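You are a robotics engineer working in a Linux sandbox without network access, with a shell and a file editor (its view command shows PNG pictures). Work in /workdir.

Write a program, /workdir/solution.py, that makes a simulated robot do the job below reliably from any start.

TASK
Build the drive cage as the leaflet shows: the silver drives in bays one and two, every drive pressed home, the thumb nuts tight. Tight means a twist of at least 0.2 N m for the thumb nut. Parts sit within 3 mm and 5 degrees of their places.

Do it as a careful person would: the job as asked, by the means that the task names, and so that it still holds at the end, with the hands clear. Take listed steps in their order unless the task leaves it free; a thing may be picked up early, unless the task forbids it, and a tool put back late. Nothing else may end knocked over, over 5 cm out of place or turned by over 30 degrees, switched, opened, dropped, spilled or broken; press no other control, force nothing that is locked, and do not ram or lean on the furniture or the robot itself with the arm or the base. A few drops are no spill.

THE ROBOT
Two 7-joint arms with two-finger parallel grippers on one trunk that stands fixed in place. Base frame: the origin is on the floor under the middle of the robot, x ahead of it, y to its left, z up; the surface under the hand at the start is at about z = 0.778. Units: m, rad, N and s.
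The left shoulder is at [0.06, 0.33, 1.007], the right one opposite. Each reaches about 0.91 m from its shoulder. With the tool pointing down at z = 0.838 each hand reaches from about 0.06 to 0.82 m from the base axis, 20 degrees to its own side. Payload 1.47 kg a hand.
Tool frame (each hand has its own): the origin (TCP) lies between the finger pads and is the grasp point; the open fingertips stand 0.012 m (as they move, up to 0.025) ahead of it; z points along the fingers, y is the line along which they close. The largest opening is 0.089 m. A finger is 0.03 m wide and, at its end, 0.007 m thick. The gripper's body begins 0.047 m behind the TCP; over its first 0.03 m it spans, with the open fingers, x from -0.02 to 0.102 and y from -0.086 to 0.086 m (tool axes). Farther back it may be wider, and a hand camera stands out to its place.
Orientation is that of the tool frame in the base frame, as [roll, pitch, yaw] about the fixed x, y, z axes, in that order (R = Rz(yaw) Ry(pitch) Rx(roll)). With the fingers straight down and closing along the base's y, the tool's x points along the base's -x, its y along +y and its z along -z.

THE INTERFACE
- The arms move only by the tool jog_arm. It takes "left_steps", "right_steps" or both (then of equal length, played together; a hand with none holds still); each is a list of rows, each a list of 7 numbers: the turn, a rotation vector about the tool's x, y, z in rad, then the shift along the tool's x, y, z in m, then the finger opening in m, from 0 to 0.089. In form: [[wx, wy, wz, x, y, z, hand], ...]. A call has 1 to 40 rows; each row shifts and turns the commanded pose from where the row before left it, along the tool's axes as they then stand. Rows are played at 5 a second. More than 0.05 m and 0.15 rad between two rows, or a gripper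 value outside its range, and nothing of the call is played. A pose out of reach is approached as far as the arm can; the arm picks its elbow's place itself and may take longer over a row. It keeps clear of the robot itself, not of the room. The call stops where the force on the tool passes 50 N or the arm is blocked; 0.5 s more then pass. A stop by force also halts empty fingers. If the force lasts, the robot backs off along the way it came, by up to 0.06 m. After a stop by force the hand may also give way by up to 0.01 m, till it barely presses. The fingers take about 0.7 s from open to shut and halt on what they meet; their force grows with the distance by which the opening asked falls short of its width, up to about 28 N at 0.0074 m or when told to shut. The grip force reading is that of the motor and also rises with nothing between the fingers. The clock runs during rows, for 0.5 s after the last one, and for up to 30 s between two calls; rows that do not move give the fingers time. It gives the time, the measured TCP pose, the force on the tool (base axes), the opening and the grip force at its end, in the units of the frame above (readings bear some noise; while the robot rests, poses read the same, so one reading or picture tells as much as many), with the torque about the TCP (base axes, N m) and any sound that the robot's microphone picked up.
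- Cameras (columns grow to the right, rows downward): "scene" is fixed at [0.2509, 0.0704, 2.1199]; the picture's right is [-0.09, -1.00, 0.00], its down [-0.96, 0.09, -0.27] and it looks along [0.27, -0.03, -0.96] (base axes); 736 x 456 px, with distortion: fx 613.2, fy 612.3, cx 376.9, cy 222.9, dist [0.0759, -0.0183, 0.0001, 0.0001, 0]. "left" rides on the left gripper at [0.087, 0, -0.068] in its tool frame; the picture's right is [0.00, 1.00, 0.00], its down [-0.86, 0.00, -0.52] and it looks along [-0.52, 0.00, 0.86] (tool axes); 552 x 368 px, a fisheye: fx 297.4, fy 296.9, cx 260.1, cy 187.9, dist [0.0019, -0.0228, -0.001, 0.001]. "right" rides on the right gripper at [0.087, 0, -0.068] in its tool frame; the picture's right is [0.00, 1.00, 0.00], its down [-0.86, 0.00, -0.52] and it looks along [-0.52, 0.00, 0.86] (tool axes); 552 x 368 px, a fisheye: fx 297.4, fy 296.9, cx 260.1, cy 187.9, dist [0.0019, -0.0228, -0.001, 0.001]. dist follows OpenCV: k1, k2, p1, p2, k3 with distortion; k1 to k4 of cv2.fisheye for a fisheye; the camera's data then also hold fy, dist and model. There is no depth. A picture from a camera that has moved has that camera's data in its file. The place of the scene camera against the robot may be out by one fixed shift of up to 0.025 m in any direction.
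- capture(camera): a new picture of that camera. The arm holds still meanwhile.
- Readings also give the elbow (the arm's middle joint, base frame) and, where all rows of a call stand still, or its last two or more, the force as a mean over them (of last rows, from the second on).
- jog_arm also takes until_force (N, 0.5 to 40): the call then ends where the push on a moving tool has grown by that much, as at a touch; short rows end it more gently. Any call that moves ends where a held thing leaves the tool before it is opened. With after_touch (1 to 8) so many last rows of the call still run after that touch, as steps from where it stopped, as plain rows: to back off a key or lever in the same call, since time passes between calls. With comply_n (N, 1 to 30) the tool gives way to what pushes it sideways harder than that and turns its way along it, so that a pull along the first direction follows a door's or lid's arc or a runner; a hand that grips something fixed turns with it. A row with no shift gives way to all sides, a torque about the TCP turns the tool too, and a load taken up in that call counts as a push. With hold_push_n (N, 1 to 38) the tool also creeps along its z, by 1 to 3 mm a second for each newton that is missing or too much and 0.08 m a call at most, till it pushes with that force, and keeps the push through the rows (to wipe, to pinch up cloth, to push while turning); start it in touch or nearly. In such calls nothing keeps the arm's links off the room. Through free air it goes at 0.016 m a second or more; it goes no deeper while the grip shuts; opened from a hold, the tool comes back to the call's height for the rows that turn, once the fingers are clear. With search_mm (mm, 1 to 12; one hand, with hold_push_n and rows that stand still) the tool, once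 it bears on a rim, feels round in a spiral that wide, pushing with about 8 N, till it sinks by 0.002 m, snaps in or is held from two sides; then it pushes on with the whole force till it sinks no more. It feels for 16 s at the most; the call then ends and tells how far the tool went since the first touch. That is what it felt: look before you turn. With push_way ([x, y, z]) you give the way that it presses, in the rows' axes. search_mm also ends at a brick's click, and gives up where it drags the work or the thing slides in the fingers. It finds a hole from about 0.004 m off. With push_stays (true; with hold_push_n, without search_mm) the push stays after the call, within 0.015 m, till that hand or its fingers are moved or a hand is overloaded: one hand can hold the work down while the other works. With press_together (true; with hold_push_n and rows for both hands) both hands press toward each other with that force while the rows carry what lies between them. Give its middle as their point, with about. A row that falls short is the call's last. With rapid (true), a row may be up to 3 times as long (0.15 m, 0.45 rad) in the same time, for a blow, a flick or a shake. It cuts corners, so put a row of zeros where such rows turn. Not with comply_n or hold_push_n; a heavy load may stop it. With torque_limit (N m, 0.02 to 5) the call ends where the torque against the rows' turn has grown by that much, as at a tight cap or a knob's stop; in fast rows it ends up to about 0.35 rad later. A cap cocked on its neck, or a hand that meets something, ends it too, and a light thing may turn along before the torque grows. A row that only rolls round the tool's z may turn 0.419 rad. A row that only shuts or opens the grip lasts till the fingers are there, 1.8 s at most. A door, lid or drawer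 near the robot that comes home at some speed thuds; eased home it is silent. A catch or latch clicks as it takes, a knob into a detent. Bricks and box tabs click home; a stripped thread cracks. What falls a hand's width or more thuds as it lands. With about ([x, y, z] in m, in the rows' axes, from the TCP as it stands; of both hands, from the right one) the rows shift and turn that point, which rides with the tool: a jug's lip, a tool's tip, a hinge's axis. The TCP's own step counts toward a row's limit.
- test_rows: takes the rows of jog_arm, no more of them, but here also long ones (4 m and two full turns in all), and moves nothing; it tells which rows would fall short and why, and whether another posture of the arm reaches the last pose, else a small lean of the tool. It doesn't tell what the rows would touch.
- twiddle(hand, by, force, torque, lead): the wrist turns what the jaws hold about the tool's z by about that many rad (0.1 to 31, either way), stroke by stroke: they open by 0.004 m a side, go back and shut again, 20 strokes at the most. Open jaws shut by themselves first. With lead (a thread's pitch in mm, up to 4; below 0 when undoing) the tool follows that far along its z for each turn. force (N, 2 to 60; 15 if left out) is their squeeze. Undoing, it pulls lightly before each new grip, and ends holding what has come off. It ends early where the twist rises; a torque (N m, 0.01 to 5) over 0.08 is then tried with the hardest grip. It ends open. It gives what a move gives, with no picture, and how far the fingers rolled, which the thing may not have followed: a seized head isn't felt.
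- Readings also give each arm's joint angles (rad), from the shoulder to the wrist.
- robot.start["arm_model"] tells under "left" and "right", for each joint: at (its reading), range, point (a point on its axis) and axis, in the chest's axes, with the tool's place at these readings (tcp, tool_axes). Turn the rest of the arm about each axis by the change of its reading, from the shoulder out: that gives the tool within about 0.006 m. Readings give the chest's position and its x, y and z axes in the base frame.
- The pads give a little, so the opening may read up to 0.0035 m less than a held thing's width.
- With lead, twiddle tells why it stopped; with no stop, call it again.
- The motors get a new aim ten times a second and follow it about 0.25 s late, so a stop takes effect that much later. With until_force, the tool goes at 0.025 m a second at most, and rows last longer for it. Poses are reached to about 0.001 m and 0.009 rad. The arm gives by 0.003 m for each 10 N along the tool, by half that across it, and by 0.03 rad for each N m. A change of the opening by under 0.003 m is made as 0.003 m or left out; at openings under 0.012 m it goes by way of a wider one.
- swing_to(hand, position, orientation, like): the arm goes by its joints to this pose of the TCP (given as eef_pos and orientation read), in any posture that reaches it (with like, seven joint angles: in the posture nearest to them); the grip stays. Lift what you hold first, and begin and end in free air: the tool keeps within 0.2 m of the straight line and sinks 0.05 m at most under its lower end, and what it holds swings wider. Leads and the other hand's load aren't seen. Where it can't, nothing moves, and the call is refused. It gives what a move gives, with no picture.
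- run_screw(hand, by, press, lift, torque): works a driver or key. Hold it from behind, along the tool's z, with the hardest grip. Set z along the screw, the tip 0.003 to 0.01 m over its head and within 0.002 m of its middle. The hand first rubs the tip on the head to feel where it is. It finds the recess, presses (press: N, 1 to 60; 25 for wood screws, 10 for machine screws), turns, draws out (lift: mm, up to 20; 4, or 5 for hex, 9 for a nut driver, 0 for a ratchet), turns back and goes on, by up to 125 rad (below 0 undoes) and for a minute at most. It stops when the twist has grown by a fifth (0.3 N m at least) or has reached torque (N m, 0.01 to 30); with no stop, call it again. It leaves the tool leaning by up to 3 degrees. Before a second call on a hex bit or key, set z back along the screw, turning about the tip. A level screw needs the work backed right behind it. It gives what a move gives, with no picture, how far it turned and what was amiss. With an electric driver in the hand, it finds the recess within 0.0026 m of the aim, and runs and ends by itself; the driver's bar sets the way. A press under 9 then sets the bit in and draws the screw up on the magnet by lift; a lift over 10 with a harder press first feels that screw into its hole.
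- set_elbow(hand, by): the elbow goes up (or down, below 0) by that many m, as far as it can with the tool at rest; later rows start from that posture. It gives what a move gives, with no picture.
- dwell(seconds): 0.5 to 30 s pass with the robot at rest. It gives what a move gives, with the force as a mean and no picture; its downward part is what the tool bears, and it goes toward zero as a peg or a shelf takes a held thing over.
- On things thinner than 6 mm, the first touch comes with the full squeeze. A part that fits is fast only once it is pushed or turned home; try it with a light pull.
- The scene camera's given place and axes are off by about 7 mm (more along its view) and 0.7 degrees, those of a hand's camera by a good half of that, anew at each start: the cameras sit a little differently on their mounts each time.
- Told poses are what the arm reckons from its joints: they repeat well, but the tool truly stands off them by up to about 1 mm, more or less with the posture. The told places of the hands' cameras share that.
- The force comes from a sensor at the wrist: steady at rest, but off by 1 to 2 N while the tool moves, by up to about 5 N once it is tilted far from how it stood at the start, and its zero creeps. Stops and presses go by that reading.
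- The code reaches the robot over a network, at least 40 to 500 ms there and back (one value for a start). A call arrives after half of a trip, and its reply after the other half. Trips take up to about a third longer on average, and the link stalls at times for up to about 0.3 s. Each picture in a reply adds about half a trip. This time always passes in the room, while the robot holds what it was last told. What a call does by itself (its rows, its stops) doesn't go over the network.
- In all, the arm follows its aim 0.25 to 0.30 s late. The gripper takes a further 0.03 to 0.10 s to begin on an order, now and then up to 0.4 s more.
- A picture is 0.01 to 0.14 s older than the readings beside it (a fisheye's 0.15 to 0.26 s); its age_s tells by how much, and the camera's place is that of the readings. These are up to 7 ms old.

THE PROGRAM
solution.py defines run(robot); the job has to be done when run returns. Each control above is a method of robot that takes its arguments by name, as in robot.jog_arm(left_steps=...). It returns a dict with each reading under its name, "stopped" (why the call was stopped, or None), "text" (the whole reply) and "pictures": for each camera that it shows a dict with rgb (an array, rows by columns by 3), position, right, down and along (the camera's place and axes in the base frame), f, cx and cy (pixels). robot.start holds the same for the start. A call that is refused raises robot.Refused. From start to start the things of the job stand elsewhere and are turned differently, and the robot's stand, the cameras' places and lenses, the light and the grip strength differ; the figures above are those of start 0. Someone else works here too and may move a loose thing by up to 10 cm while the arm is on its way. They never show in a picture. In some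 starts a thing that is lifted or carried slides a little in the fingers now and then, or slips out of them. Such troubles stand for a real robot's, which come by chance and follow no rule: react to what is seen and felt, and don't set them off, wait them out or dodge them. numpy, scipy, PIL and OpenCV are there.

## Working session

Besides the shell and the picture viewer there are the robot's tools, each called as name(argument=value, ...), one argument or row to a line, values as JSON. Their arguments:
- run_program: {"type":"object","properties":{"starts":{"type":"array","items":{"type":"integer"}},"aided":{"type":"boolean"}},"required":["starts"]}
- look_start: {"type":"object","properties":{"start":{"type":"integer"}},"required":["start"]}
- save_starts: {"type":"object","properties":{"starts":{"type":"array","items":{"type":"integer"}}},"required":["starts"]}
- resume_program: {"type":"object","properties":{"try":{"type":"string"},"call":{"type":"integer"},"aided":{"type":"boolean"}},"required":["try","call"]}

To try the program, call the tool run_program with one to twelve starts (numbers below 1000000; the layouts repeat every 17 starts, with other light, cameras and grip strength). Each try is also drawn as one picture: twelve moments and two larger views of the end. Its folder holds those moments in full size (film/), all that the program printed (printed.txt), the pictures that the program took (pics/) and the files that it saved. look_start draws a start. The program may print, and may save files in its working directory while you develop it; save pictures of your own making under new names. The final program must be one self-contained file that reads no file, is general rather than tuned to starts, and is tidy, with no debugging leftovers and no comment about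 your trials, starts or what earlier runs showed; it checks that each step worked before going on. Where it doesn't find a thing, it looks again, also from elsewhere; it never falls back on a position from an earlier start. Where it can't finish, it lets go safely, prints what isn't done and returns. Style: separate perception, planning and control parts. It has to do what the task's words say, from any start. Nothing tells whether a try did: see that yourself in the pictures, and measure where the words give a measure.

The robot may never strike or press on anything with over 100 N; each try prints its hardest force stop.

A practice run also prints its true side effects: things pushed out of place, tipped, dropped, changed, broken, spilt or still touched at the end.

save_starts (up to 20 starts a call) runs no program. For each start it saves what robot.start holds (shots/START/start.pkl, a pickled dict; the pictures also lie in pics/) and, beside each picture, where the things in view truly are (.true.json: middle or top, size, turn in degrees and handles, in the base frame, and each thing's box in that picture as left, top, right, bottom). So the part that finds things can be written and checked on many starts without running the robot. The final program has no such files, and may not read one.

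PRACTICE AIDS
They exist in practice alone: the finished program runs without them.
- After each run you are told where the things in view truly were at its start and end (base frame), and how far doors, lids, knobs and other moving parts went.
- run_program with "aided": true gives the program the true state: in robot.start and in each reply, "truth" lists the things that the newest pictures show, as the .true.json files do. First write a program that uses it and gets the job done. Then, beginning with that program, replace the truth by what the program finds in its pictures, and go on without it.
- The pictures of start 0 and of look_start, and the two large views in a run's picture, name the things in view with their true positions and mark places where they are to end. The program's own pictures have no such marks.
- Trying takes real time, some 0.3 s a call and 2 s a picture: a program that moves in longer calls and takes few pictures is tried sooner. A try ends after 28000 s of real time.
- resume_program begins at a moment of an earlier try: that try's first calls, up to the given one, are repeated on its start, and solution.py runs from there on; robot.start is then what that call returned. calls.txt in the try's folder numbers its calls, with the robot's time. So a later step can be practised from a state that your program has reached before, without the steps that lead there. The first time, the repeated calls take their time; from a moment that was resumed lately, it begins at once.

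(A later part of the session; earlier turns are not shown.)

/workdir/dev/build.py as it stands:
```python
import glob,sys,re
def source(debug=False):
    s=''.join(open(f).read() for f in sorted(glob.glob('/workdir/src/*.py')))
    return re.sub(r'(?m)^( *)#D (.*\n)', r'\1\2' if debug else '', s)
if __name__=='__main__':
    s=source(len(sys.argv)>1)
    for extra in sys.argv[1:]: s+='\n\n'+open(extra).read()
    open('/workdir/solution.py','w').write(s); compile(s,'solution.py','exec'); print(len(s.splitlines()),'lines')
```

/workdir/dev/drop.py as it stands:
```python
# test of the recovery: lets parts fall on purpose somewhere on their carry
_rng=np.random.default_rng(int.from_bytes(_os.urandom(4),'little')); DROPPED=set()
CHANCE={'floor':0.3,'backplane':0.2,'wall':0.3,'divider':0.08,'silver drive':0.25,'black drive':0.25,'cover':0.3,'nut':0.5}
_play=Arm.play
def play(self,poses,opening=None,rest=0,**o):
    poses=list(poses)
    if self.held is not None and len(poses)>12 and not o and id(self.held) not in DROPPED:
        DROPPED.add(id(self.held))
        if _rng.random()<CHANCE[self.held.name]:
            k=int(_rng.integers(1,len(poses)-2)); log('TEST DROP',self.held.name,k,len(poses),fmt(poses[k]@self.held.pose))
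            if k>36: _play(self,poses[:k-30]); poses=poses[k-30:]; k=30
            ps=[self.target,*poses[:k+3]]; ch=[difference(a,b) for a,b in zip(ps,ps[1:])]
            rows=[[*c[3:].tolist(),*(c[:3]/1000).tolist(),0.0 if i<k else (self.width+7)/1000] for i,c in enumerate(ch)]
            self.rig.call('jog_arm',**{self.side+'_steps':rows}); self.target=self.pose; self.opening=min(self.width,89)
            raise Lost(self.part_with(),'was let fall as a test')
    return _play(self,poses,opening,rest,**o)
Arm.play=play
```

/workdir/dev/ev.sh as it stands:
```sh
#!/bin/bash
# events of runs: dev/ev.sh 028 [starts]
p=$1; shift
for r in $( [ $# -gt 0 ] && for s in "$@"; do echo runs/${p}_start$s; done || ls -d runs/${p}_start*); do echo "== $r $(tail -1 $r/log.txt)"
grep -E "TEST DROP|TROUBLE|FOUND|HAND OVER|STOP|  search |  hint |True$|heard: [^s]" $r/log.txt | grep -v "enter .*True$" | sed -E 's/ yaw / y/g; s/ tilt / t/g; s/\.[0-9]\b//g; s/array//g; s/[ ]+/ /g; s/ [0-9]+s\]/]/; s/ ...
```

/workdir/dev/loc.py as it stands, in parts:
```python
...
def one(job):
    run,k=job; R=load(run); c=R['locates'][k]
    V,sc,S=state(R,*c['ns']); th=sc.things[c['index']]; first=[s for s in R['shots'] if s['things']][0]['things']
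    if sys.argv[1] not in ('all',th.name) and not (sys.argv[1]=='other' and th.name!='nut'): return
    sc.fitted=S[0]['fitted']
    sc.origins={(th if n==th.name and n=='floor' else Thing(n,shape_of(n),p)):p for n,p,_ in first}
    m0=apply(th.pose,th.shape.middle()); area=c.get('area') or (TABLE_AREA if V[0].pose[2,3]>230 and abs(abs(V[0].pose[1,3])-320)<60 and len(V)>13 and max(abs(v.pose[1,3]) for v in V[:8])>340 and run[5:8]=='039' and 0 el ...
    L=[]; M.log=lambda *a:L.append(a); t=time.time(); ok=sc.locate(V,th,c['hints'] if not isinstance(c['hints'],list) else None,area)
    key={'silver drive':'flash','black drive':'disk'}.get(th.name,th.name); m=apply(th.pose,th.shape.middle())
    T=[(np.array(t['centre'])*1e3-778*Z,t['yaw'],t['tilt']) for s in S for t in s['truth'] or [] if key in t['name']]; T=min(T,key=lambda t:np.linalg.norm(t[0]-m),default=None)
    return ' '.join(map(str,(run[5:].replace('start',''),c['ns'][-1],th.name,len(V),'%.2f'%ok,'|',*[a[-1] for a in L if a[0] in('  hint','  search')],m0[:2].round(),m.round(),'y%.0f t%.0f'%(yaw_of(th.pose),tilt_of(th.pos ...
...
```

```bash
cd /workdir; sed -i 's/TABLE_AREA/WORK_AREA/' dev/loc.py; timeout 570 python3 dev/dry.py 'range(17)' 2>&1 | cut -c1-200 | tail -30; cat dev/dry.py | head -40
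```

```text
0 ok stray 1.7 wall 105 fold 2.71 swings 55 elbows 1 38 s cpu 1039 s robot ['(420.0,90.0,0.'] lrrlllllllllllrllrr []
1 ok stray 1.0 wall 90 fold 2.85 swings 51 elbows 0 36 s cpu 946 s robot [] lrrlllllllllllrrlrr []
2 ok stray 1.0 wall 30 fold 2.77 swings 68 elbows 0 36 s cpu 1039 s robot ['(330.0,135.0,0'] lrrlllllllllllrllrr []
3 ok stray 1.3 wall 175 fold 2.76 swings 49 elbows 0 40 s cpu 996 s robot ['(420.0,0.0,0.0'] rrrlllllllllllrrrrr []
4 ok stray 1.1 wall 44 fold 2.77 swings 65 elbows 0 37 s cpu 1049 s robot ['(360.0,15.0,0.'] lrrlllllllllllrllrr []
5 ok stray 1.0 wall 17 fold 2.70 swings 72 elbows 0 42 s cpu 1067 s robot ['(360.0,135.0,0'] lrrllllllllllllllrr []
6 ok stray 1.0 wall 67 fold 2.70 swings 50 elbows 0 38 s cpu 998 s robot ['(420.0,45.0,0.'] lrrlllllllllllrlrrr []
7 ok stray 1.0 wall 82 fold 2.82 swings 83 elbows 0 37 s cpu 1113 s robot ['(330.0,180.0,0'] lrrllllllllllllllrr []
8 ok stray 1.4 wall 90 fold 2.94 swings 66 elbows 0 39 s cpu 1015 s robot ['(330.0,30.0,0.'] lrrllllllllllllrrrr []
9 ok stray 1.3 wall 66 fold 2.81 swings 36 elbows 0 34 s cpu 960 s robot ['(465.0,15.0,0.'] lrrlllllllllllrlrrr []
10 ok stray 1.0 wall 92 fold 2.67 swings 63 elbows 0 35 s cpu 1026 s robot ['(360.0,30.0,0.'] lrrlllllllllllrlrrr []
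11 ok stray 1.1 wall 137 fold 2.78 swings 62 elbows 0 39 s cpu 1012 s robot ['(330.0,0.0,0.0'] rrrlllllllllllrrrrr []
13 ok stray 1.0 wall 89 fold 2.72 swings 45 elbows 0 37 s cpu 964 s robot ['(420.0,-15.0,0'] lrrlllllllllllrlrrr []
14 ok stray 1.0 wall 82 fold 2.86 swings 39 elbows 0 37 s cpu 981 s robot ['(360.0,30.0,0.'] rrrlllllllllllrrrrr []
"""kinematic dry run of the planning on saved surveys"""
import sys; sys.path.insert(0,'/workdir/dev')
from off import *
import sol_mod as M
M._time=time
_grasp,_press=Handler.grasp,Fitter.press
class Fake:
    class Refused(Exception): pass
    def __init__(s,n): s.start=start_of(n)
def builder(run,things=None):
    n=int(run.split('start')[1]); B=Builder(Fake(n)); C=cams(n); B.rows=0; B.stray=0; B.low=999; B.fold=0; B.swings=0; B.elbows=0; B.expect=0
    B.scene=B.room.scene=Scene(things or saved_things(run)); B.handler=Handler(B.motion); B.fitter=Fitter(B.handler); B.planner=B.handler.planner
    for a in B.arms:
        a.camera=C[a.side]; a.pose=a.target=a.home; a.joints=a.kinematics.solve(a.home); a.width=a.opening=60
    def play(a,poses,opening=None,rest=0,**o):
        poses=list(poses); B.rows+=len(poses)+rest+2.5
        for p,q in zip([a.target]+poses,poses):
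            d=apart(p,q); assert d[0]<50 and (d[1]<8.5 or d[0]<1e-6),d
        if opening is not None: a.opening=opening; a.width=max(opening,B.expect) if opening<B.expect else opening
        if poses:
            a.pose=a.target=poses[-1]; j=a.joints
            for p in poses:
                for _ in range(3):
                    sl,e=a.kinematics.slopes(j,p); j=j+np.linalg.lstsq(sl.T,e,rcond=1e-4)[0]
                B.stray=max(B.stray,a.kinematics.stray(j)); B.low=min(B.low,a.kinematics.links(j).corners()[...,1].min()-B.scene.named('wall rack')[0].pose[1,3]+425); B.fold=max(B.fold,j[3])
                lo=a.kinematics.links(j).corners()[...,1].min(1)-B.scene.named('wall rack')[0].pose[1,3]+425
                if lo.min()<15: M.log('NEAR WALL',fmt(p),j,lo)
            a.joints=j; assert (j>a.kinematics.limits[:,0]).all() and (j<a.kinematics.limits[:,1]).all(),j
    Arm.play=play; Arm.look=lambda a:type('V',(),dict(tools={m.side:m.pose for m in B.arms}))
    Scene.confirm=Scene.confirm_for_grasp=Scene.measure_held=lambda *a:True
    def fis(s,v,part,seat): part.pose=s.cage.pose@seat; return 0
    Scene.find_in_guides=fis
    def tk(h,part,pick): B.expect=pick.grip.width; _grasp(h,part,pick); B.expect=25 if part.name=='nut' else B.expect
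    Handler.grasp=tk
    def sw(a,p): a.joints=a.kinematics.solve(p); B.swings+=1; B.rows+=7
    def el(a): B.elbows+=1; j=a.kinematics.solve(a.target,a.joints); a.joints=a.joints if j is None else j
    Arm.swing=sw; Arm.raise_elbow=el
    pass; Rig.call=lambda *a,**k:0; Arm.roll=lambda *a,**k:True; Arm.twiddle=lambda *a,**k:True
    def pr(f,part,seat):
        try: _press(f,part,seat)
```

```bash
cd /workdir; python3 dev/build.py dev/rec.py
```

```text
2558 lines
```

run_program(
  starts=[310,311,312,313,314,315,316,317,318,319,321],
)

```text
start 310: the program ran to its end; ended at 2584 s after 1085 calls; force stops 0; side effects: none; picture: runs/044_start310/film.png
truly, at the start (base frame, m): cage floor middle [0.506, 0.079, 0.843], turned 6.0 degrees; backplane middle [0.66, 0.049, 0.793], turned -79.0 degrees; grooved wall middle [0.604, -0.145, 0.837], turned -90.0 degrees; grooved wall middle [0.656, -0.145, 0.837], turned 90.0 degrees; divider middle [0.49, 0.385, 0.822], turned -90.0 degrees; divider middle [0.49, 0.349, 0.822], turned -90.0 degrees; divider middle [0.49, 0.313, 0.822], turned -90.0 degrees; divider middle [0.49, 0.277, 0.822], turned -90.0 degrees; divider middle [0.49, 0.241, 0.822], turned -90.0 degrees; divider middle [0.49, 0.205, 0.822], turned -90.0 degrees; cage cover middle [0.504, -0.192, 0.792], turned -81.0 degrees; flash drive middle [0.615, 0.249, 0.832], turned -90.0 degrees; flash drive middle [0.615, 0.387, 0.832], turned -90.0 degrees; disk drive middle [0.615, 0.203, 0.832], turned -90.0 degrees; disk drive middle [0.615, 0.295, 0.832], turned -90.0 degrees; disk drive middle [0.615, 0.341, 0.832], turned -90.0 degrees
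truly, at the end (base frame, m): cage floor middle [0.362, 0.016, 0.843], turned -90.0 degrees; backplane middle [0.362, 0.015, 0.793], turned -90.0 degrees; grooved wall middle [0.405, 0.016, 0.839], turned 90.0 degrees; grooved wall middle [0.319, 0.016, 0.839], turned -90.0 degrees; divider middle [0.362, -0.035, 0.838], turned -90.0 degrees; divider middle [0.363, 0.066, 0.838], turned -90.0 degrees; cage cover middle [0.363, 0.016, 0.908], turned -90.0 degrees; flash drive middle [0.362, 0.055, 0.843], turned -90.0 degrees; flash drive middle [0.362, 0.035, 0.843], turned -90.0 degrees; disk drive middle [0.362, 0.015, 0.843], turned -90.0 degrees; disk drive middle [0.362, -0.005, 0.843], turned -90.0 degrees; disk drive middle [0.362, -0.025, 0.843], turned -90.0 degrees; thumb nut middle [0.32, 0.082, 0.904], turned 101.0 degrees; thumb nut middle [0.404, 0.081, 0.904], turned -5.0 degrees; thumb nut middle [0.32, -0.05, 0.904], turned 148.0 degrees; thumb nut middle [0.404, -0.051, 0.904], turned 68.0 degrees
Trying again: the divider slipped out of the left hand.
Trying again: the divider slipped out of the right hand.
Trying again: the black drive slipped out of the left hand.
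Trying again: the nut is not where it was.
The cage is built, with its drives pressed home and its nuts tight.

start 311: the program ran to its end; ended at 1778 s after 804 calls; force stops 0; side effects: none; picture: runs/044_start311/film.png
truly, at the start (base frame, m): cage floor middle [0.446, 0.1, 0.843], turned 171.0 degrees; backplane middle [0.712, 0.097, 0.793], turned -95.0 degrees; grooved wall middle [0.654, -0.095, 0.837], turned -90.0 degrees; grooved wall middle [0.706, -0.095, 0.837], turned 90.0 degrees; divider middle [0.54, 0.435, 0.822], turned -90.0 degrees; divider middle [0.54, 0.399, 0.822], turned -90.0 degrees; divider middle [0.54, 0.363, 0.822], turned -90.0 degrees; divider middle [0.54, 0.327, 0.822], turned -90.0 degrees; divider middle [0.54, 0.291, 0.822], turned -90.0 degrees; divider middle [0.54, 0.255, 0.822], turned -90.0 degrees; cage cover middle [0.472, -0.083, 0.792], turned -98.0 degrees; flash drive middle [0.665, 0.299, 0.832], turned -90.0 degrees; flash drive middle [0.665, 0.437, 0.832], turned -90.0 degrees; disk drive middle [0.665, 0.253, 0.832], turned -90.0 degrees; disk drive middle [0.665, 0.345, 0.832], turned -90.0 degrees; disk drive middle [0.665, 0.391, 0.832], turned -90.0 degrees
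truly, at the end (base frame, m): cage floor middle [0.365, 0.131, 0.843], turned -87.0 degrees; backplane middle [0.366, 0.131, 0.793], turned -87.0 degrees; grooved wall middle [0.408, 0.133, 0.839], turned 93.0 degrees; grooved wall middle [0.324, 0.128, 0.839], turned -87.0 degrees; divider middle [0.368, 0.08, 0.838], turned -86.0 degrees; divider middle [0.362, 0.18, 0.838], turned -86.0 degrees; cage cover middle [0.365, 0.13, 0.908], turned -87.0 degrees; flash drive middle [0.363, 0.171, 0.843], turned -87.0 degrees; flash drive middle [0.365, 0.151, 0.843], turned -86.0 degrees; disk drive middle [0.366, 0.131, 0.843], turned -86.0 degrees; disk drive middle [0.367, 0.111, 0.843], turned -87.0 degrees; disk drive middle [0.368, 0.091, 0.843], turned -86.0 degrees; thumb nut middle [0.328, 0.063, 0.904], turned 105.0 degrees; thumb nut middle [0.32, 0.194, 0.904], turned 111.0 degrees; thumb nut middle [0.411, 0.068, 0.904], turned 84.0 degrees; thumb nut middle [0.403, 0.199, 0.904], turned 129.0 degrees
The cage is built, with its drives pressed home and its nuts tight.

start 312: the program ran to its end; ended at 1992 s after 794 calls; force stops 0; side effects: none; picture: runs/044_start312/film.png
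truly, at the start (base frame, m): cage floor middle [0.39, 0.059, 0.843], turned 96.0 degrees; backplane middle [0.655, 0.06, 0.793], turned -90.0 degrees; grooved wall middle [0.604, -0.145, 0.837], turned -90.0 degrees; grooved wall middle [0.656, -0.145, 0.837], turned 90.0 degrees; divider middle [0.49, 0.385, 0.822], turned -90.0 degrees; divider middle [0.49, 0.349, 0.822], turned -90.0 degrees; divider middle [0.49, 0.313, 0.822], turned -90.0 degrees; divider middle [0.49, 0.277, 0.822], turned -90.0 degrees; divider middle [0.49, 0.241, 0.822], turned -90.0 degrees; divider middle [0.49, 0.205, 0.822], turned -90.0 degrees; cage cover middle [0.426, -0.133, 0.792], turned -2.0 degrees; flash drive middle [0.615, 0.249, 0.832], turned -90.0 degrees; flash drive middle [0.615, 0.387, 0.832], turned -90.0 degrees; disk drive middle [0.615, 0.203, 0.832], turned -90.0 degrees; disk drive middle [0.615, 0.295, 0.832], turned -90.0 degrees; disk drive middle [0.615, 0.341, 0.832], turned -90.0 degrees
truly, at the end (base frame, m): cage floor middle [0.423, 0.043, 0.843], turned -93.0 degrees; backplane middle [0.423, 0.043, 0.793], turned -93.0 degrees; grooved wall middle [0.465, 0.042, 0.839], turned 87.0 degrees; grooved wall middle [0.38, 0.046, 0.839], turned -93.0 degrees; divider middle [0.421, -0.006, 0.838], turned -93.0 degrees; divider middle [0.426, 0.094, 0.838], turned -93.0 degrees; cage cover middle [0.423, 0.044, 0.908], turned 87.0 degrees; flash drive middle [0.425, 0.083, 0.843], turned -93.0 degrees; flash drive middle [0.424, 0.063, 0.843], turned -93.0 degrees; disk drive middle [0.423, 0.043, 0.843], turned -93.0 degrees; disk drive middle [0.422, 0.023, 0.843], turned -92.0 degrees; disk drive middle [0.421, 0.004, 0.843], turned -93.0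 degrees; thumb nut middle [0.461, -0.025, 0.904], turned 89.0 degrees; thumb nut middle [0.384, 0.111, 0.904], turned 48.0 degrees; thumb nut middle [0.468, 0.107, 0.904], turned -159.0 degrees; thumb nut middle [0.377, -0.021, 0.904], turned 106.0 degrees
The cage is built, with its drives pressed home and its nuts tight.

start 313: the program ran to its end; ended at 1730 s after 841 calls; force stops 0; side effects: none; picture: runs/044_start313/film.png
truly, at the start (base frame, m): cage floor middle [0.469, 0.056, 0.843], turned 4.0 degrees; backplane middle [0.652, 0.024, 0.793], turned -85.0 degrees; grooved wall middle [0.604, -0.195, 0.837], turned -90.0 degrees; grooved wall middle [0.656, -0.195, 0.837], turned 90.0 degrees; divider middle [0.49, 0.335, 0.822], turned -90.0 degrees; divider middle [0.49, 0.299, 0.822], turned -90.0 degrees; divider middle [0.49, 0.263, 0.822], turned -90.0 degrees; divider middle [0.49, 0.227, 0.822], turned -90.0 degrees; divider middle [0.49, 0.191, 0.822], turned -90.0 degrees; divider middle [0.49, 0.155, 0.822], turned -90.0 degrees; cage cover middle [0.353, -0.216, 0.792], turned 133.0 degrees; flash drive middle [0.615, 0.199, 0.832], turned -90.0 degrees; flash drive middle [0.615, 0.337, 0.832], turned -90.0 degrees; disk drive middle [0.615, 0.153, 0.832], turned -90.0 degrees; disk drive middle [0.615, 0.245, 0.832], turned -90.0 degrees; disk drive middle [0.615, 0.291, 0.832], turned -90.0 degrees
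truly, at the end (base frame, m): cage floor middle [0.332, 0.179, 0.843], turned -91.0 degrees; backplane middle [0.332, 0.179, 0.793], turned -91.0 degrees; grooved wall middle [0.375, 0.178, 0.839], turned 89.0 degrees; grooved wall middle [0.29, 0.179, 0.839], turned -91.0 degrees; divider middle [0.332, 0.129, 0.838], turned -91.0 degrees; divider middle [0.334, 0.228, 0.838], turned -91.0 degrees; cage cover middle [0.333, 0.179, 0.908], turned 89.0 degrees; flash drive middle [0.333, 0.219, 0.843], turned -91.0 degrees; flash drive middle [0.333, 0.199, 0.843], turned -91.0 degrees; disk drive middle [0.332, 0.179, 0.843], turned -90.0 degrees; disk drive middle [0.332, 0.159, 0.843], turned -91.0 degrees; disk drive middle [0.332, 0.139, 0.843], turned -91.0 degrees; thumb nut middle [0.291, 0.245, 0.904], turned -128.0 degrees; thumb nut middle [0.373, 0.112, 0.904], turned 92.0 degrees; thumb nut middle [0.375, 0.244, 0.904], turned 103.0 degrees; thumb nut middle [0.289, 0.113, 0.904], turned -56.0 degrees
The cage is built, with its drives pressed home and its nuts tight.

start 314: the program ran to its end; ended at 2070 s after 878 calls; force stops 0; side effects: none; picture: runs/044_start314/film.png
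truly, at the start (base frame, m): cage floor middle [0.488, 0.025, 0.843], turned -71.0 degrees; backplane middle [0.655, 0.003, 0.793], turned -92.0 degrees; grooved wall middle [0.604, -0.195, 0.837], turned -90.0 degrees; grooved wall middle [0.656, -0.195, 0.837], turned 90.0 degrees; divider middle [0.49, 0.335, 0.822], turned -90.0 degrees; divider middle [0.49, 0.299, 0.822], turned -90.0 degrees; divider middle [0.49, 0.263, 0.822], turned -90.0 degrees; divider middle [0.49, 0.227, 0.822], turned -90.0 degrees; divider middle [0.49, 0.191, 0.822], turned -90.0 degrees; divider middle [0.49, 0.155, 0.822], turned -90.0 degrees; cage cover middle [0.346, -0.16, 0.792], turned 8.0 degrees; flash drive middle [0.615, 0.199, 0.832], turned -90.0 degrees; flash drive middle [0.615, 0.337, 0.832], turned -90.0 degrees; disk drive middle [0.615, 0.153, 0.832], turned -90.0 degrees; disk drive middle [0.615, 0.245, 0.832], turned -90.0 degrees; disk drive middle [0.615, 0.291, 0.832], turned -90.0 degrees
truly, at the end (base frame, m): cage floor middle [0.332, 0.029, 0.843], turned -90.0 degrees; backplane middle [0.332, 0.029, 0.793], turned -90.0 degrees; grooved wall middle [0.374, 0.029, 0.839], turned 90.0 degrees; grooved wall middle [0.289, 0.029, 0.839], turned -90.0 degrees; divider middle [0.332, -0.021, 0.838], turned -90.0 degrees; divider middle [0.332, 0.08, 0.838], turned -90.0 degrees; cage cover middle [0.332, 0.029, 0.908], turned 90.0 degrees; flash drive middle [0.332, 0.069, 0.843], turned -90.0 degrees; flash drive middle [0.332, 0.049, 0.843], turned -90.0 degrees; disk drive middle [0.332, 0.029, 0.843], turned -89.0 degrees; disk drive middle [0.332, 0.009, 0.843], turned -90.0 degrees; disk drive middle [0.332, -0.011, 0.843], turned -89.0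 degrees; thumb nut middle [0.374, -0.037, 0.904], turned -93.0 degrees; thumb nut middle [0.29, 0.095, 0.904], turned 73.0 degrees; thumb nut middle [0.29, -0.037, 0.904], turned -84.0 degrees; thumb nut middle [0.374, 0.095, 0.904], turned -17.0 degrees
Trying again: the wall slipped out of the right hand.
Trying again: the silver drive slipped out of the left hand.
The cage is built, with its drives pressed home and its nuts tight.

start 315: the program ran to its end; ended at 1635 s after 770 calls; force stops 0; side effects: none; picture: runs/044_start315/film.png
truly, at the start (base frame, m): cage floor middle [0.523, 0.046, 0.843], turned 170.0 degrees; backplane middle [0.662, 0.045, 0.793], turned -88.0 degrees; grooved wall middle [0.604, -0.145, 0.837], turned -90.0 degrees; grooved wall middle [0.656, -0.145, 0.837], turned 90.0 degrees; divider middle [0.49, 0.385, 0.822], turned -90.0 degrees; divider middle [0.49, 0.349, 0.822], turned -90.0 degrees; divider middle [0.49, 0.313, 0.822], turned -90.0 degrees; divider middle [0.49, 0.277, 0.822], turned -90.0 degrees; divider middle [0.49, 0.241, 0.822], turned -90.0 degrees; divider middle [0.49, 0.205, 0.822], turned -90.0 degrees; cage cover middle [0.438, -0.196, 0.792], turned 78.0 degrees; flash drive middle [0.615, 0.249, 0.832], turned -90.0 degrees; flash drive middle [0.615, 0.387, 0.832], turned -90.0 degrees; disk drive middle [0.615, 0.203, 0.832], turned -90.0 degrees; disk drive middle [0.615, 0.295, 0.832], turned -90.0 degrees; disk drive middle [0.615, 0.341, 0.832], turned -90.0 degrees
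truly, at the end (base frame, m): cage floor middle [0.465, 0.029, 0.843], turned -94.0 degrees; backplane middle [0.465, 0.029, 0.793], turned -94.0 degrees; grooved wall middle [0.507, 0.027, 0.839], turned 86.0 degrees; grooved wall middle [0.422, 0.033, 0.839], turned -94.0 degrees; divider middle [0.462, -0.02, 0.838], turned -94.0 degrees; divider middle [0.467, 0.08, 0.838], turned -94.0 degrees; cage cover middle [0.465, 0.03, 0.908], turned 86.0 degrees; flash drive middle [0.467, 0.069, 0.843], turned -94.0 degrees; flash drive middle [0.466, 0.049, 0.843], turned -94.0 degrees; disk drive middle [0.465, 0.029, 0.843], turned -93.0 degrees; disk drive middle [0.463, 0.01, 0.843], turned -94.0 degrees; disk drive middle [0.462, -0.01, 0.843], turned -93.0 degrees; thumb nut middle [0.418, -0.034, 0.904], turned -26.0 degrees; thumb nut middle [0.427, 0.098, 0.904], turned -1.0 degrees; thumb nut middle [0.502, -0.039, 0.904], turned 126.0 degrees; thumb nut middle [0.511, 0.092, 0.904], turned -87.0 degrees
The cage is built, with its drives pressed home and its nuts tight.

start 316: the program ran to its end; ended at 1673 s after 833 calls; force stops 0; side effects: none; picture: runs/044_start316/film.png
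truly, at the start (base frame, m): cage floor middle [0.518, 0.011, 0.843], turned 14.0 degrees; backplane middle [0.705, 0.01, 0.793], turned -90.0 degrees; grooved wall middle [0.654, -0.195, 0.837], turned -90.0 degrees; grooved wall middle [0.706, -0.195, 0.837], turned 90.0 degrees; divider middle [0.54, 0.335, 0.822], turned -90.0 degrees; divider middle [0.54, 0.299, 0.822], turned -90.0 degrees; divider middle [0.54, 0.263, 0.822], turned -90.0 degrees; divider middle [0.54, 0.227, 0.822], turned -90.0 degrees; divider middle [0.54, 0.191, 0.822], turned -90.0 degrees; divider middle [0.54, 0.155, 0.822], turned -90.0 degrees; cage cover middle [0.531, -0.244, 0.792], turned -86.0 degrees; flash drive middle [0.665, 0.199, 0.832], turned -90.0 degrees; flash drive middle [0.665, 0.337, 0.832], turned -90.0 degrees; disk drive middle [0.665, 0.153, 0.832], turned -90.0 degrees; disk drive middle [0.665, 0.245, 0.832], turned -90.0 degrees; disk drive middle [0.665, 0.291, 0.832], turned -90.0 degrees
truly, at the end (base frame, m): cage floor middle [0.361, 0.031, 0.843], turned -90.0 degrees; backplane middle [0.362, 0.031, 0.793], turned -90.0 degrees; grooved wall middle [0.404, 0.032, 0.839], turned 90.0 degrees; grooved wall middle [0.319, 0.032, 0.839], turned -90.0 degrees; divider middle [0.362, -0.018, 0.838], turned -90.0 degrees; divider middle [0.362, 0.082, 0.838], turned -90.0 degrees; cage cover middle [0.361, 0.032, 0.908], turned -90.0 degrees; flash drive middle [0.361, 0.071, 0.843], turned -90.0 degrees; flash drive middle [0.362, 0.051, 0.843], turned -90.0 degrees; disk drive middle [0.362, 0.031, 0.843], turned -90.0 degrees; disk drive middle [0.362, 0.011, 0.843], turned -90.0 degrees; disk drive middle [0.362, -0.009, 0.843], turned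 -90.0 degrees; thumb nut middle [0.404, -0.035, 0.904], turned -143.0 degrees; thumb nut middle [0.403, 0.097, 0.904], turned 117.0 degrees; thumb nut middle [0.319, 0.097, 0.904], turned -109.0 degrees; thumb nut middle [0.32, -0.035, 0.904], turned 149.0 degrees
The cage is built, with its drives pressed home and its nuts tight.

start 317: the program ran to its end; ended at 1856 s after 813 calls; force stops 0; side effects: none; picture: runs/044_start317/film.png
truly, at the start (base frame, m): cage floor middle [0.394, -0.065, 0.843], turned 177.0 degrees; backplane middle [0.656, -0.028, 0.793], turned -74.0 degrees; grooved wall middle [0.604, -0.245, 0.837], turned -90.0 degrees; grooved wall middle [0.656, -0.245, 0.837], turned 90.0 degrees; divider middle [0.49, 0.285, 0.822], turned -90.0 degrees; divider middle [0.49, 0.249, 0.822], turned -90.0 degrees; divider middle [0.49, 0.213, 0.822], turned -90.0 degrees; divider middle [0.49, 0.177, 0.822], turned -90.0 degrees; divider middle [0.49, 0.141, 0.822], turned -90.0 degrees; divider middle [0.49, 0.105, 0.822], turned -90.0 degrees; cage cover middle [0.447, -0.269, 0.792], turned 10.0 degrees; flash drive middle [0.615, 0.149, 0.832], turned -90.0 degrees; flash drive middle [0.615, 0.287, 0.832], turned -90.0 degrees; disk drive middle [0.615, 0.103, 0.832], turned -90.0 degrees; disk drive middle [0.615, 0.195, 0.832], turned -90.0 degrees; disk drive middle [0.615, 0.241, 0.832], turned -90.0 degrees
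truly, at the end (base frame, m): cage floor middle [0.332, 0.001, 0.843], turned -89.0 degrees; backplane middle [0.332, 0.001, 0.793], turned -89.0 degrees; grooved wall middle [0.374, 0.002, 0.839], turned 91.0 degrees; grooved wall middle [0.289, 0.001, 0.839], turned -89.0 degrees; divider middle [0.333, -0.048, 0.838], turned -89.0 degrees; divider middle [0.331, 0.052, 0.838], turned -89.0 degrees; cage cover middle [0.332, 0.002, 0.908], turned 91.0 degrees; flash drive middle [0.332, 0.041, 0.843], turned -89.0 degrees; flash drive middle [0.332, 0.021, 0.843], turned -89.0 degrees; disk drive middle [0.332, 0.001, 0.843], turned -89.0 degrees; disk drive middle [0.332, -0.019, 0.843], turned -89.0 degrees; disk drive middle [0.333, -0.039, 0.843], turned -89.0 degrees; thumb nut middle [0.289, 0.067, 0.904], turned -126.0 degrees; thumb nut middle [0.291, -0.065, 0.904], turned -39.0 degrees; thumb nut middle [0.375, -0.064, 0.904], turned 21.0 degrees; thumb nut middle [0.373, 0.068, 0.904], turned -87.0 degrees
The cage is built, with its drives pressed home and its nuts tight.

start 318: the program ran to its end; ended at 1780 s after 793 calls; force stops 0; side effects: none; picture: runs/044_start318/film.png
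truly, at the start (base frame, m): cage floor middle [0.481, -0.031, 0.843], turned 91.0 degrees; backplane middle [0.705, -0.04, 0.793], turned -90.0 degrees; grooved wall middle [0.654, -0.245, 0.837], turned -90.0 degrees; grooved wall middle [0.706, -0.245, 0.837], turned 90.0 degrees; divider middle [0.54, 0.285, 0.822], turned -90.0 degrees; divider middle [0.54, 0.249, 0.822], turned -90.0 degrees; divider middle [0.54, 0.213, 0.822], turned -90.0 degrees; divider middle [0.54, 0.177, 0.822], turned -90.0 degrees; divider middle [0.54, 0.141, 0.822], turned -90.0 degrees; divider middle [0.54, 0.105, 0.822], turned -90.0 degrees; cage cover middle [0.472, -0.282, 0.792], turned 137.0 degrees; flash drive middle [0.665, 0.149, 0.832], turned -90.0 degrees; flash drive middle [0.665, 0.287, 0.832], turned -90.0 degrees; disk drive middle [0.665, 0.103, 0.832], turned -90.0 degrees; disk drive middle [0.665, 0.195, 0.832], turned -90.0 degrees; disk drive middle [0.665, 0.241, 0.832], turned -90.0 degrees
truly, at the end (base frame, m): cage floor middle [0.436, -0.059, 0.843], turned -87.0 degrees; backplane middle [0.437, -0.059, 0.793], turned -87.0 degrees; grooved wall middle [0.479, -0.056, 0.839], turned 93.0 degrees; grooved wall middle [0.394, -0.061, 0.839], turned -87.0 degrees; divider middle [0.439, -0.109, 0.838], turned -87.0 degrees; divider middle [0.434, -0.008, 0.838], turned -87.0 degrees; cage cover middle [0.436, -0.058, 0.908], turned -87.0 degrees; flash drive middle [0.435, -0.019, 0.843], turned -87.0 degrees; flash drive middle [0.436, -0.039, 0.843], turned -87.0 degrees; disk drive middle [0.437, -0.059, 0.843], turned -87.0 degrees; disk drive middle [0.438, -0.079, 0.843], turned -87.0 degrees; disk drive middle [0.439, -0.099, 0.843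], turned -87.0 degrees; thumb nut middle [0.482, -0.122, 0.904], turned 60.0 degrees; thumb nut middle [0.398, -0.127, 0.904], turned -112.0 degrees; thumb nut middle [0.475, 0.009, 0.904], turned 132.0 degrees; thumb nut middle [0.391, 0.005, 0.904], turned 89.0 degrees
The cage is built, with its drives pressed home and its nuts tight.

start 319: the program ran to its end; ended at 1756 s after 777 calls; force stops 0; side effects: none; picture: runs/044_start319/film.png
truly, at the start (base frame, m): cage floor middle [0.375, -0.051, 0.843], turned -60.0 degrees; backplane middle [0.657, 0.013, 0.793], turned -100.0 degrees; grooved wall middle [0.604, -0.195, 0.837], turned -90.0 degrees; grooved wall middle [0.656, -0.195, 0.837], turned 90.0 degrees; divider middle [0.49, 0.335, 0.822], turned -90.0 degrees; divider middle [0.49, 0.299, 0.822], turned -90.0 degrees; divider middle [0.49, 0.263, 0.822], turned -90.0 degrees; divider middle [0.49, 0.227, 0.822], turned -90.0 degrees; divider middle [0.49, 0.191, 0.822], turned -90.0 degrees; divider middle [0.49, 0.155, 0.822], turned -90.0 degrees; cage cover middle [0.538, -0.474, 0.792], turned -73.0 degrees; flash drive middle [0.615, 0.199, 0.832], turned -90.0 degrees; flash drive middle [0.615, 0.337, 0.832], turned -90.0 degrees; disk drive middle [0.615, 0.153, 0.832], turned -90.0 degrees; disk drive middle [0.615, 0.245, 0.832], turned -90.0 degrees; disk drive middle [0.615, 0.291, 0.832], turned -90.0 degrees
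truly, at the end (base frame, m): cage floor middle [0.422, -0.016, 0.843], turned -90.0 degrees; backplane middle [0.422, -0.016, 0.793], turned -90.0 degrees; grooved wall middle [0.464, -0.015, 0.839], turned 90.0 degrees; grooved wall middle [0.379, -0.015, 0.839], turned -90.0 degrees; divider middle [0.422, -0.065, 0.838], turned -90.0 degrees; divider middle [0.422, 0.035, 0.838], turned -90.0 degrees; cage cover middle [0.422, -0.015, 0.908], turned 90.0 degrees; flash drive middle [0.422, 0.024, 0.843], turned -90.0 degrees; flash drive middle [0.422, 0.004, 0.843], turned -89.0 degrees; disk drive middle [0.422, -0.016, 0.843], turned -90.0 degrees; disk drive middle [0.422, -0.036, 0.843], turned -90.0 degrees; disk drive middle [0.422, -0.056, 0.843], turned -90.0 degrees; thumb nut middle [0.38, 0.05, 0.904], turned -178.0 degrees; thumb nut middle [0.464, 0.05, 0.904], turned 98.0 degrees; thumb nut middle [0.38, -0.082, 0.904], turned -42.0 degrees; thumb nut middle [0.464, -0.082, 0.904], turned -51.0 degrees
The cage is built, with its drives pressed home and its nuts tight.

start 321: the program ran to its end; ended at 2330 s after 1004 calls; force stops 0; side effects: none; picture: runs/044_start321/film.png
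truly, at the start (base frame, m): cage floor middle [0.537, 0.009, 0.843], turned 44.0 degrees; backplane middle [0.699, 0.002, 0.793], turned -93.0 degrees; grooved wall middle [0.654, -0.195, 0.837], turned -90.0 degrees; grooved wall middle [0.706, -0.195, 0.837], turned 90.0 degrees; divider middle [0.54, 0.335, 0.822], turned -90.0 degrees; divider middle [0.54, 0.299, 0.822], turned -90.0 degrees; divider middle [0.54, 0.263, 0.822], turned -90.0 degrees; divider middle [0.54, 0.227, 0.822], turned -90.0 degrees; divider middle [0.54, 0.191, 0.822], turned -90.0 degrees; divider middle [0.54, 0.155, 0.822], turned -90.0 degrees; cage cover middle [0.554, -0.186, 0.792], turned -88.0 degrees; flash drive middle [0.665, 0.199, 0.832], turned -90.0 degrees; flash drive middle [0.665, 0.337, 0.832], turned -90.0 degrees; disk drive middle [0.665, 0.153, 0.832], turned -90.0 degrees; disk drive middle [0.665, 0.245, 0.832], turned -90.0 degrees; disk drive middle [0.665, 0.291, 0.832], turned -90.0 degrees
truly, at the end (base frame, m): cage floor middle [0.361, 0.03, 0.843], turned -90.0 degrees; backplane middle [0.362, 0.031, 0.793], turned -90.0 degrees; grooved wall middle [0.404, 0.03, 0.839], turned 90.0 degrees; grooved wall middle [0.319, 0.031, 0.839], turned -90.0 degrees; divider middle [0.362, -0.019, 0.838], turned -90.0 degrees; divider middle [0.362, 0.081, 0.838], turned -90.0 degrees; cage cover middle [0.362, 0.031, 0.908], turned -90.0 degrees; flash drive middle [0.362, 0.071, 0.843], turned -90.0 degrees; flash drive middle [0.362, 0.051, 0.843], turned -90.0 degrees; disk drive middle [0.362, 0.031, 0.843], turned -91.0 degrees; disk drive middle [0.362, 0.011, 0.843], turned -90.0 degrees; disk drive middle [0.362, -0.009, 0.843], turned -90.0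 degrees; thumb nut middle [0.319, 0.096, 0.904], turned 54.0 degrees; thumb nut middle [0.319, -0.036, 0.904], turned 8.0 degrees; thumb nut middle [0.403, -0.036, 0.904], turned -72.0 degrees; thumb nut middle [0.403, 0.096, 0.904], turned -96.0 degrees
Trying again: the divider slipped out of the left hand.
Trying again: the divider had to be put down.
Trying again: the silver drive slipped out of the left hand.
Trying again: the silver drive slipped out of the left hand.
The cage is built, with its drives pressed home and its nuts tight.
```

```bash
cd /workdir; sed -i 's/grep -v "enter .\*True\$"/grep -v -E "torque|SITE|left the tool"/' dev/ev.sh; dev/ev.sh 044 | grep -v 'sank and bears'; grep -c 'sank and' runs/044*/log.txt | tr '\n' ' '; grep -h -E 'caught|felt' runs/04[34]*/log.txt | grep -v nut | grep -A1 caught | head -20
```

```text
== runs/044_start310 [1085 2584s] real 2481 cpu 125
[189] TROUBLE the divider slipped out of the left hand
[225] hint divider (362,44,84) y-91 t1 0.04
[225] search 216 (534,47,1) y80 t89 0.77
[225] FOUND divider (534,47,1) y85 t90 0.77 ( ([532, 7, 1]),  None)
[225] PART divider left (532,7,17) y86 t180 76 88 True
[239] at [-0 0 4] True
[242] HAND OVER (544,59,101) y120 t135 (565,23,121) y30 t135
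[255] heard: thud
[255] TROUBLE the divider slipped out of the right hand
[302] hint divider (360,47,34) y-90 t2 0.05
[302] search 216 (514,8,2) y2 t90 0.78
[302] FOUND divider (514,8,1) y166 t90 0.78 ( ([553, -1, 1]),  None)
[302] PART divider right (553,-1,17) y164 t180 76 88 True
[308] at [0 1 3] True
[311] HAND OVER (550,38,101) y-90 t135 (550,81,121) y180 t135
[576] heard: thud
[576] TROUBLE the black drive slipped out of the left hand
[616] hint black drive (360,-26,47) y-91 t1 0.06
[616] search 216 (483,94,0) y-89 t0 0.61
[616] FOUND black drive (483,94,-0) y-89 t0 0.61 ( ([483, 94, 50. ]),  None)
[789] TROUBLE the nut is not where it was
[824] hint nut (404,82,124) y-89 t6 0.09
[824] search 32 (287,-209,-0) y-7 t0 0.72
[824] FOUND nut (287,-209,-0) y-12 t0 0.72 ( ([ 287, -209. , 7. ]),  None)
== runs/044_start311 [804 1778s] real 1965 cpu 85
== runs/044_start312 [794 1992s] real 2130 cpu 86
== runs/044_start313 [841 1730s] real 1920 cpu 82
== runs/044_start314 [878 2070s] real 2203 cpu 176
[131] TROUBLE the wall slipped out of the right hand
[170] hint wall (605,-195,7) y-90 t23 0.17
[170] search 216 (563,-195,-0) y90 t0 0.37
[170] search 2256 (563,-195,-0) y90 t0 0.37
[170] search 4608 (563,-195,-0) y90 t0 0.37
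[170] search 3780 (563,-195,-0) y90 t0 0.37
[170] search 8280 (564,-195,109) y-90 t152 0.16
[170] FOUND wall (564,-195,-0) y90 t0 0.37 ( ([ 564, -195, 55. ]),  None)
[375] TROUBLE the silver drive slipped out of the left hand
[410] hint silver drive (615,199,103) y90 t179 0.46
[410] FOUND silver drive (615,199,3) y-90 t0 0.46 ( ([615, 199, 53]),  None)
== runs/044_start315 [770 1634s] real 1891 cpu 80
== runs/044_start316 [833 1673s] real 1949 cpu 81
== runs/044_start317 [813 1856s] real 2011 cpu 84
== runs/044_start318 [793 1780s] real 1931 cpu 82
== runs/044_start319 [777 1756s] real 1957 cpu 83
== runs/044_start321 [1004 2330s] real 2295 cpu 121
[270] heard: thud
[270] TROUBLE the divider slipped out of the left hand
[324] hint divider (360,0,89) y-89 t0 0.06
[324] search 216 (480,118,1) y124 t89 0.72
[324] FOUND divider (480,118,1) y-81 t90 0.72 ( ([480, 78, 1]),  None)
[324] PART divider left (480,78,17) y0 t180 80 89 True
[331] at [ 0 -0 4] True
[340] TROUBLE the divider had to be put down
[380] hint divider (500,20,1) y23 t89 0.74
[380] FOUND divider (500,20,1) y124 t90 0.74 ( ([540, 20, 1]),  None)
[380] PART divider right (540,20,18) y180 t180 76 88 True
[383] at [-0 -0 5] True
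[386] HAND OVER (550,-12,102) y-90 t135 (550,31,121) y180 t135
[490] TROUBLE the silver drive slipped out of the left hand
[528] hint silver drive (665,337,103) y90 t179 0.61
[528] FOUND silver drive (665,337,3) y-90 t0 0.61 ( ([665, 337. , 53]),  None)
[537] TROUBLE the silver drive slipped out of the left hand
[577] hint silver drive (673,336,108) y-90 t174 0.59
[577] FOUND silver drive (664,337,8) y-90 t5 0.59 ( ([668, 336, 58]),  None)
runs/044_start310/log.txt:1 runs/044_start311/log.txt:1 runs/044_start312/log.txt:0 runs/044_start313/log.txt:0 runs/044_start314/log.txt:0 runs/044_start315/log.txt:0 runs/044_start316/log.txt:1 runs/044_start317/log.txt:1 runs/044_start318/log.txt:1 runs/044_start319/log.txt:1 runs/044_start321/log.txt:2 [150 391s]   caught wall 120.2 [ 0.8 -0.8  0.6]
[151 401s]   felt 39.7
--
[181 486s]   caught wall 129.6 [ 0.1 -0.1  0.6]
[182 498s]   felt 49.8
[211 552s]   caught divider 116.3 [-0.5 -0.1  1. ]
[212 562s]   felt 36.7
--
[155 377s]   caught wall 118.5 [ 0.6 -1.   0.5]
[156 388s]   felt 38.0
[506 1188s]   caught cover 130.8 [-0.8 -1.1 -1.1]
[507 1192s]   felt 117.3
[123 331s]   caught wall 128.9 [-0.1 -0.3  0.4]
[124 334s]   felt 117.7
[125 336s]   caught wall 117.7 [0.6 0.1 0.3]
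[126 348s]   felt 37.7
--
[131 322s]   caught wall 117.7 [ 0.6  0.  -0.8]
[132 334s]   felt 38.0
--
```

```bash
cd /workdir; cp -r src /tmp/src_v9; python3 dev/build.py; cp solution.py /tmp/clean_v9.py; sed -i "s/^CHANCE=.*/CHANCE={'floor':0.2,'backplane':0.25,'wall':0.25,'divider':0.08,'silver drive':0.2,'black drive':0.2,'cover':0.3,'nut':0.25}/" dev/drop.py; python3 dev/build.py dev/rec.py dev/drop.py
```

```text
2483 lines
2577 lines
```

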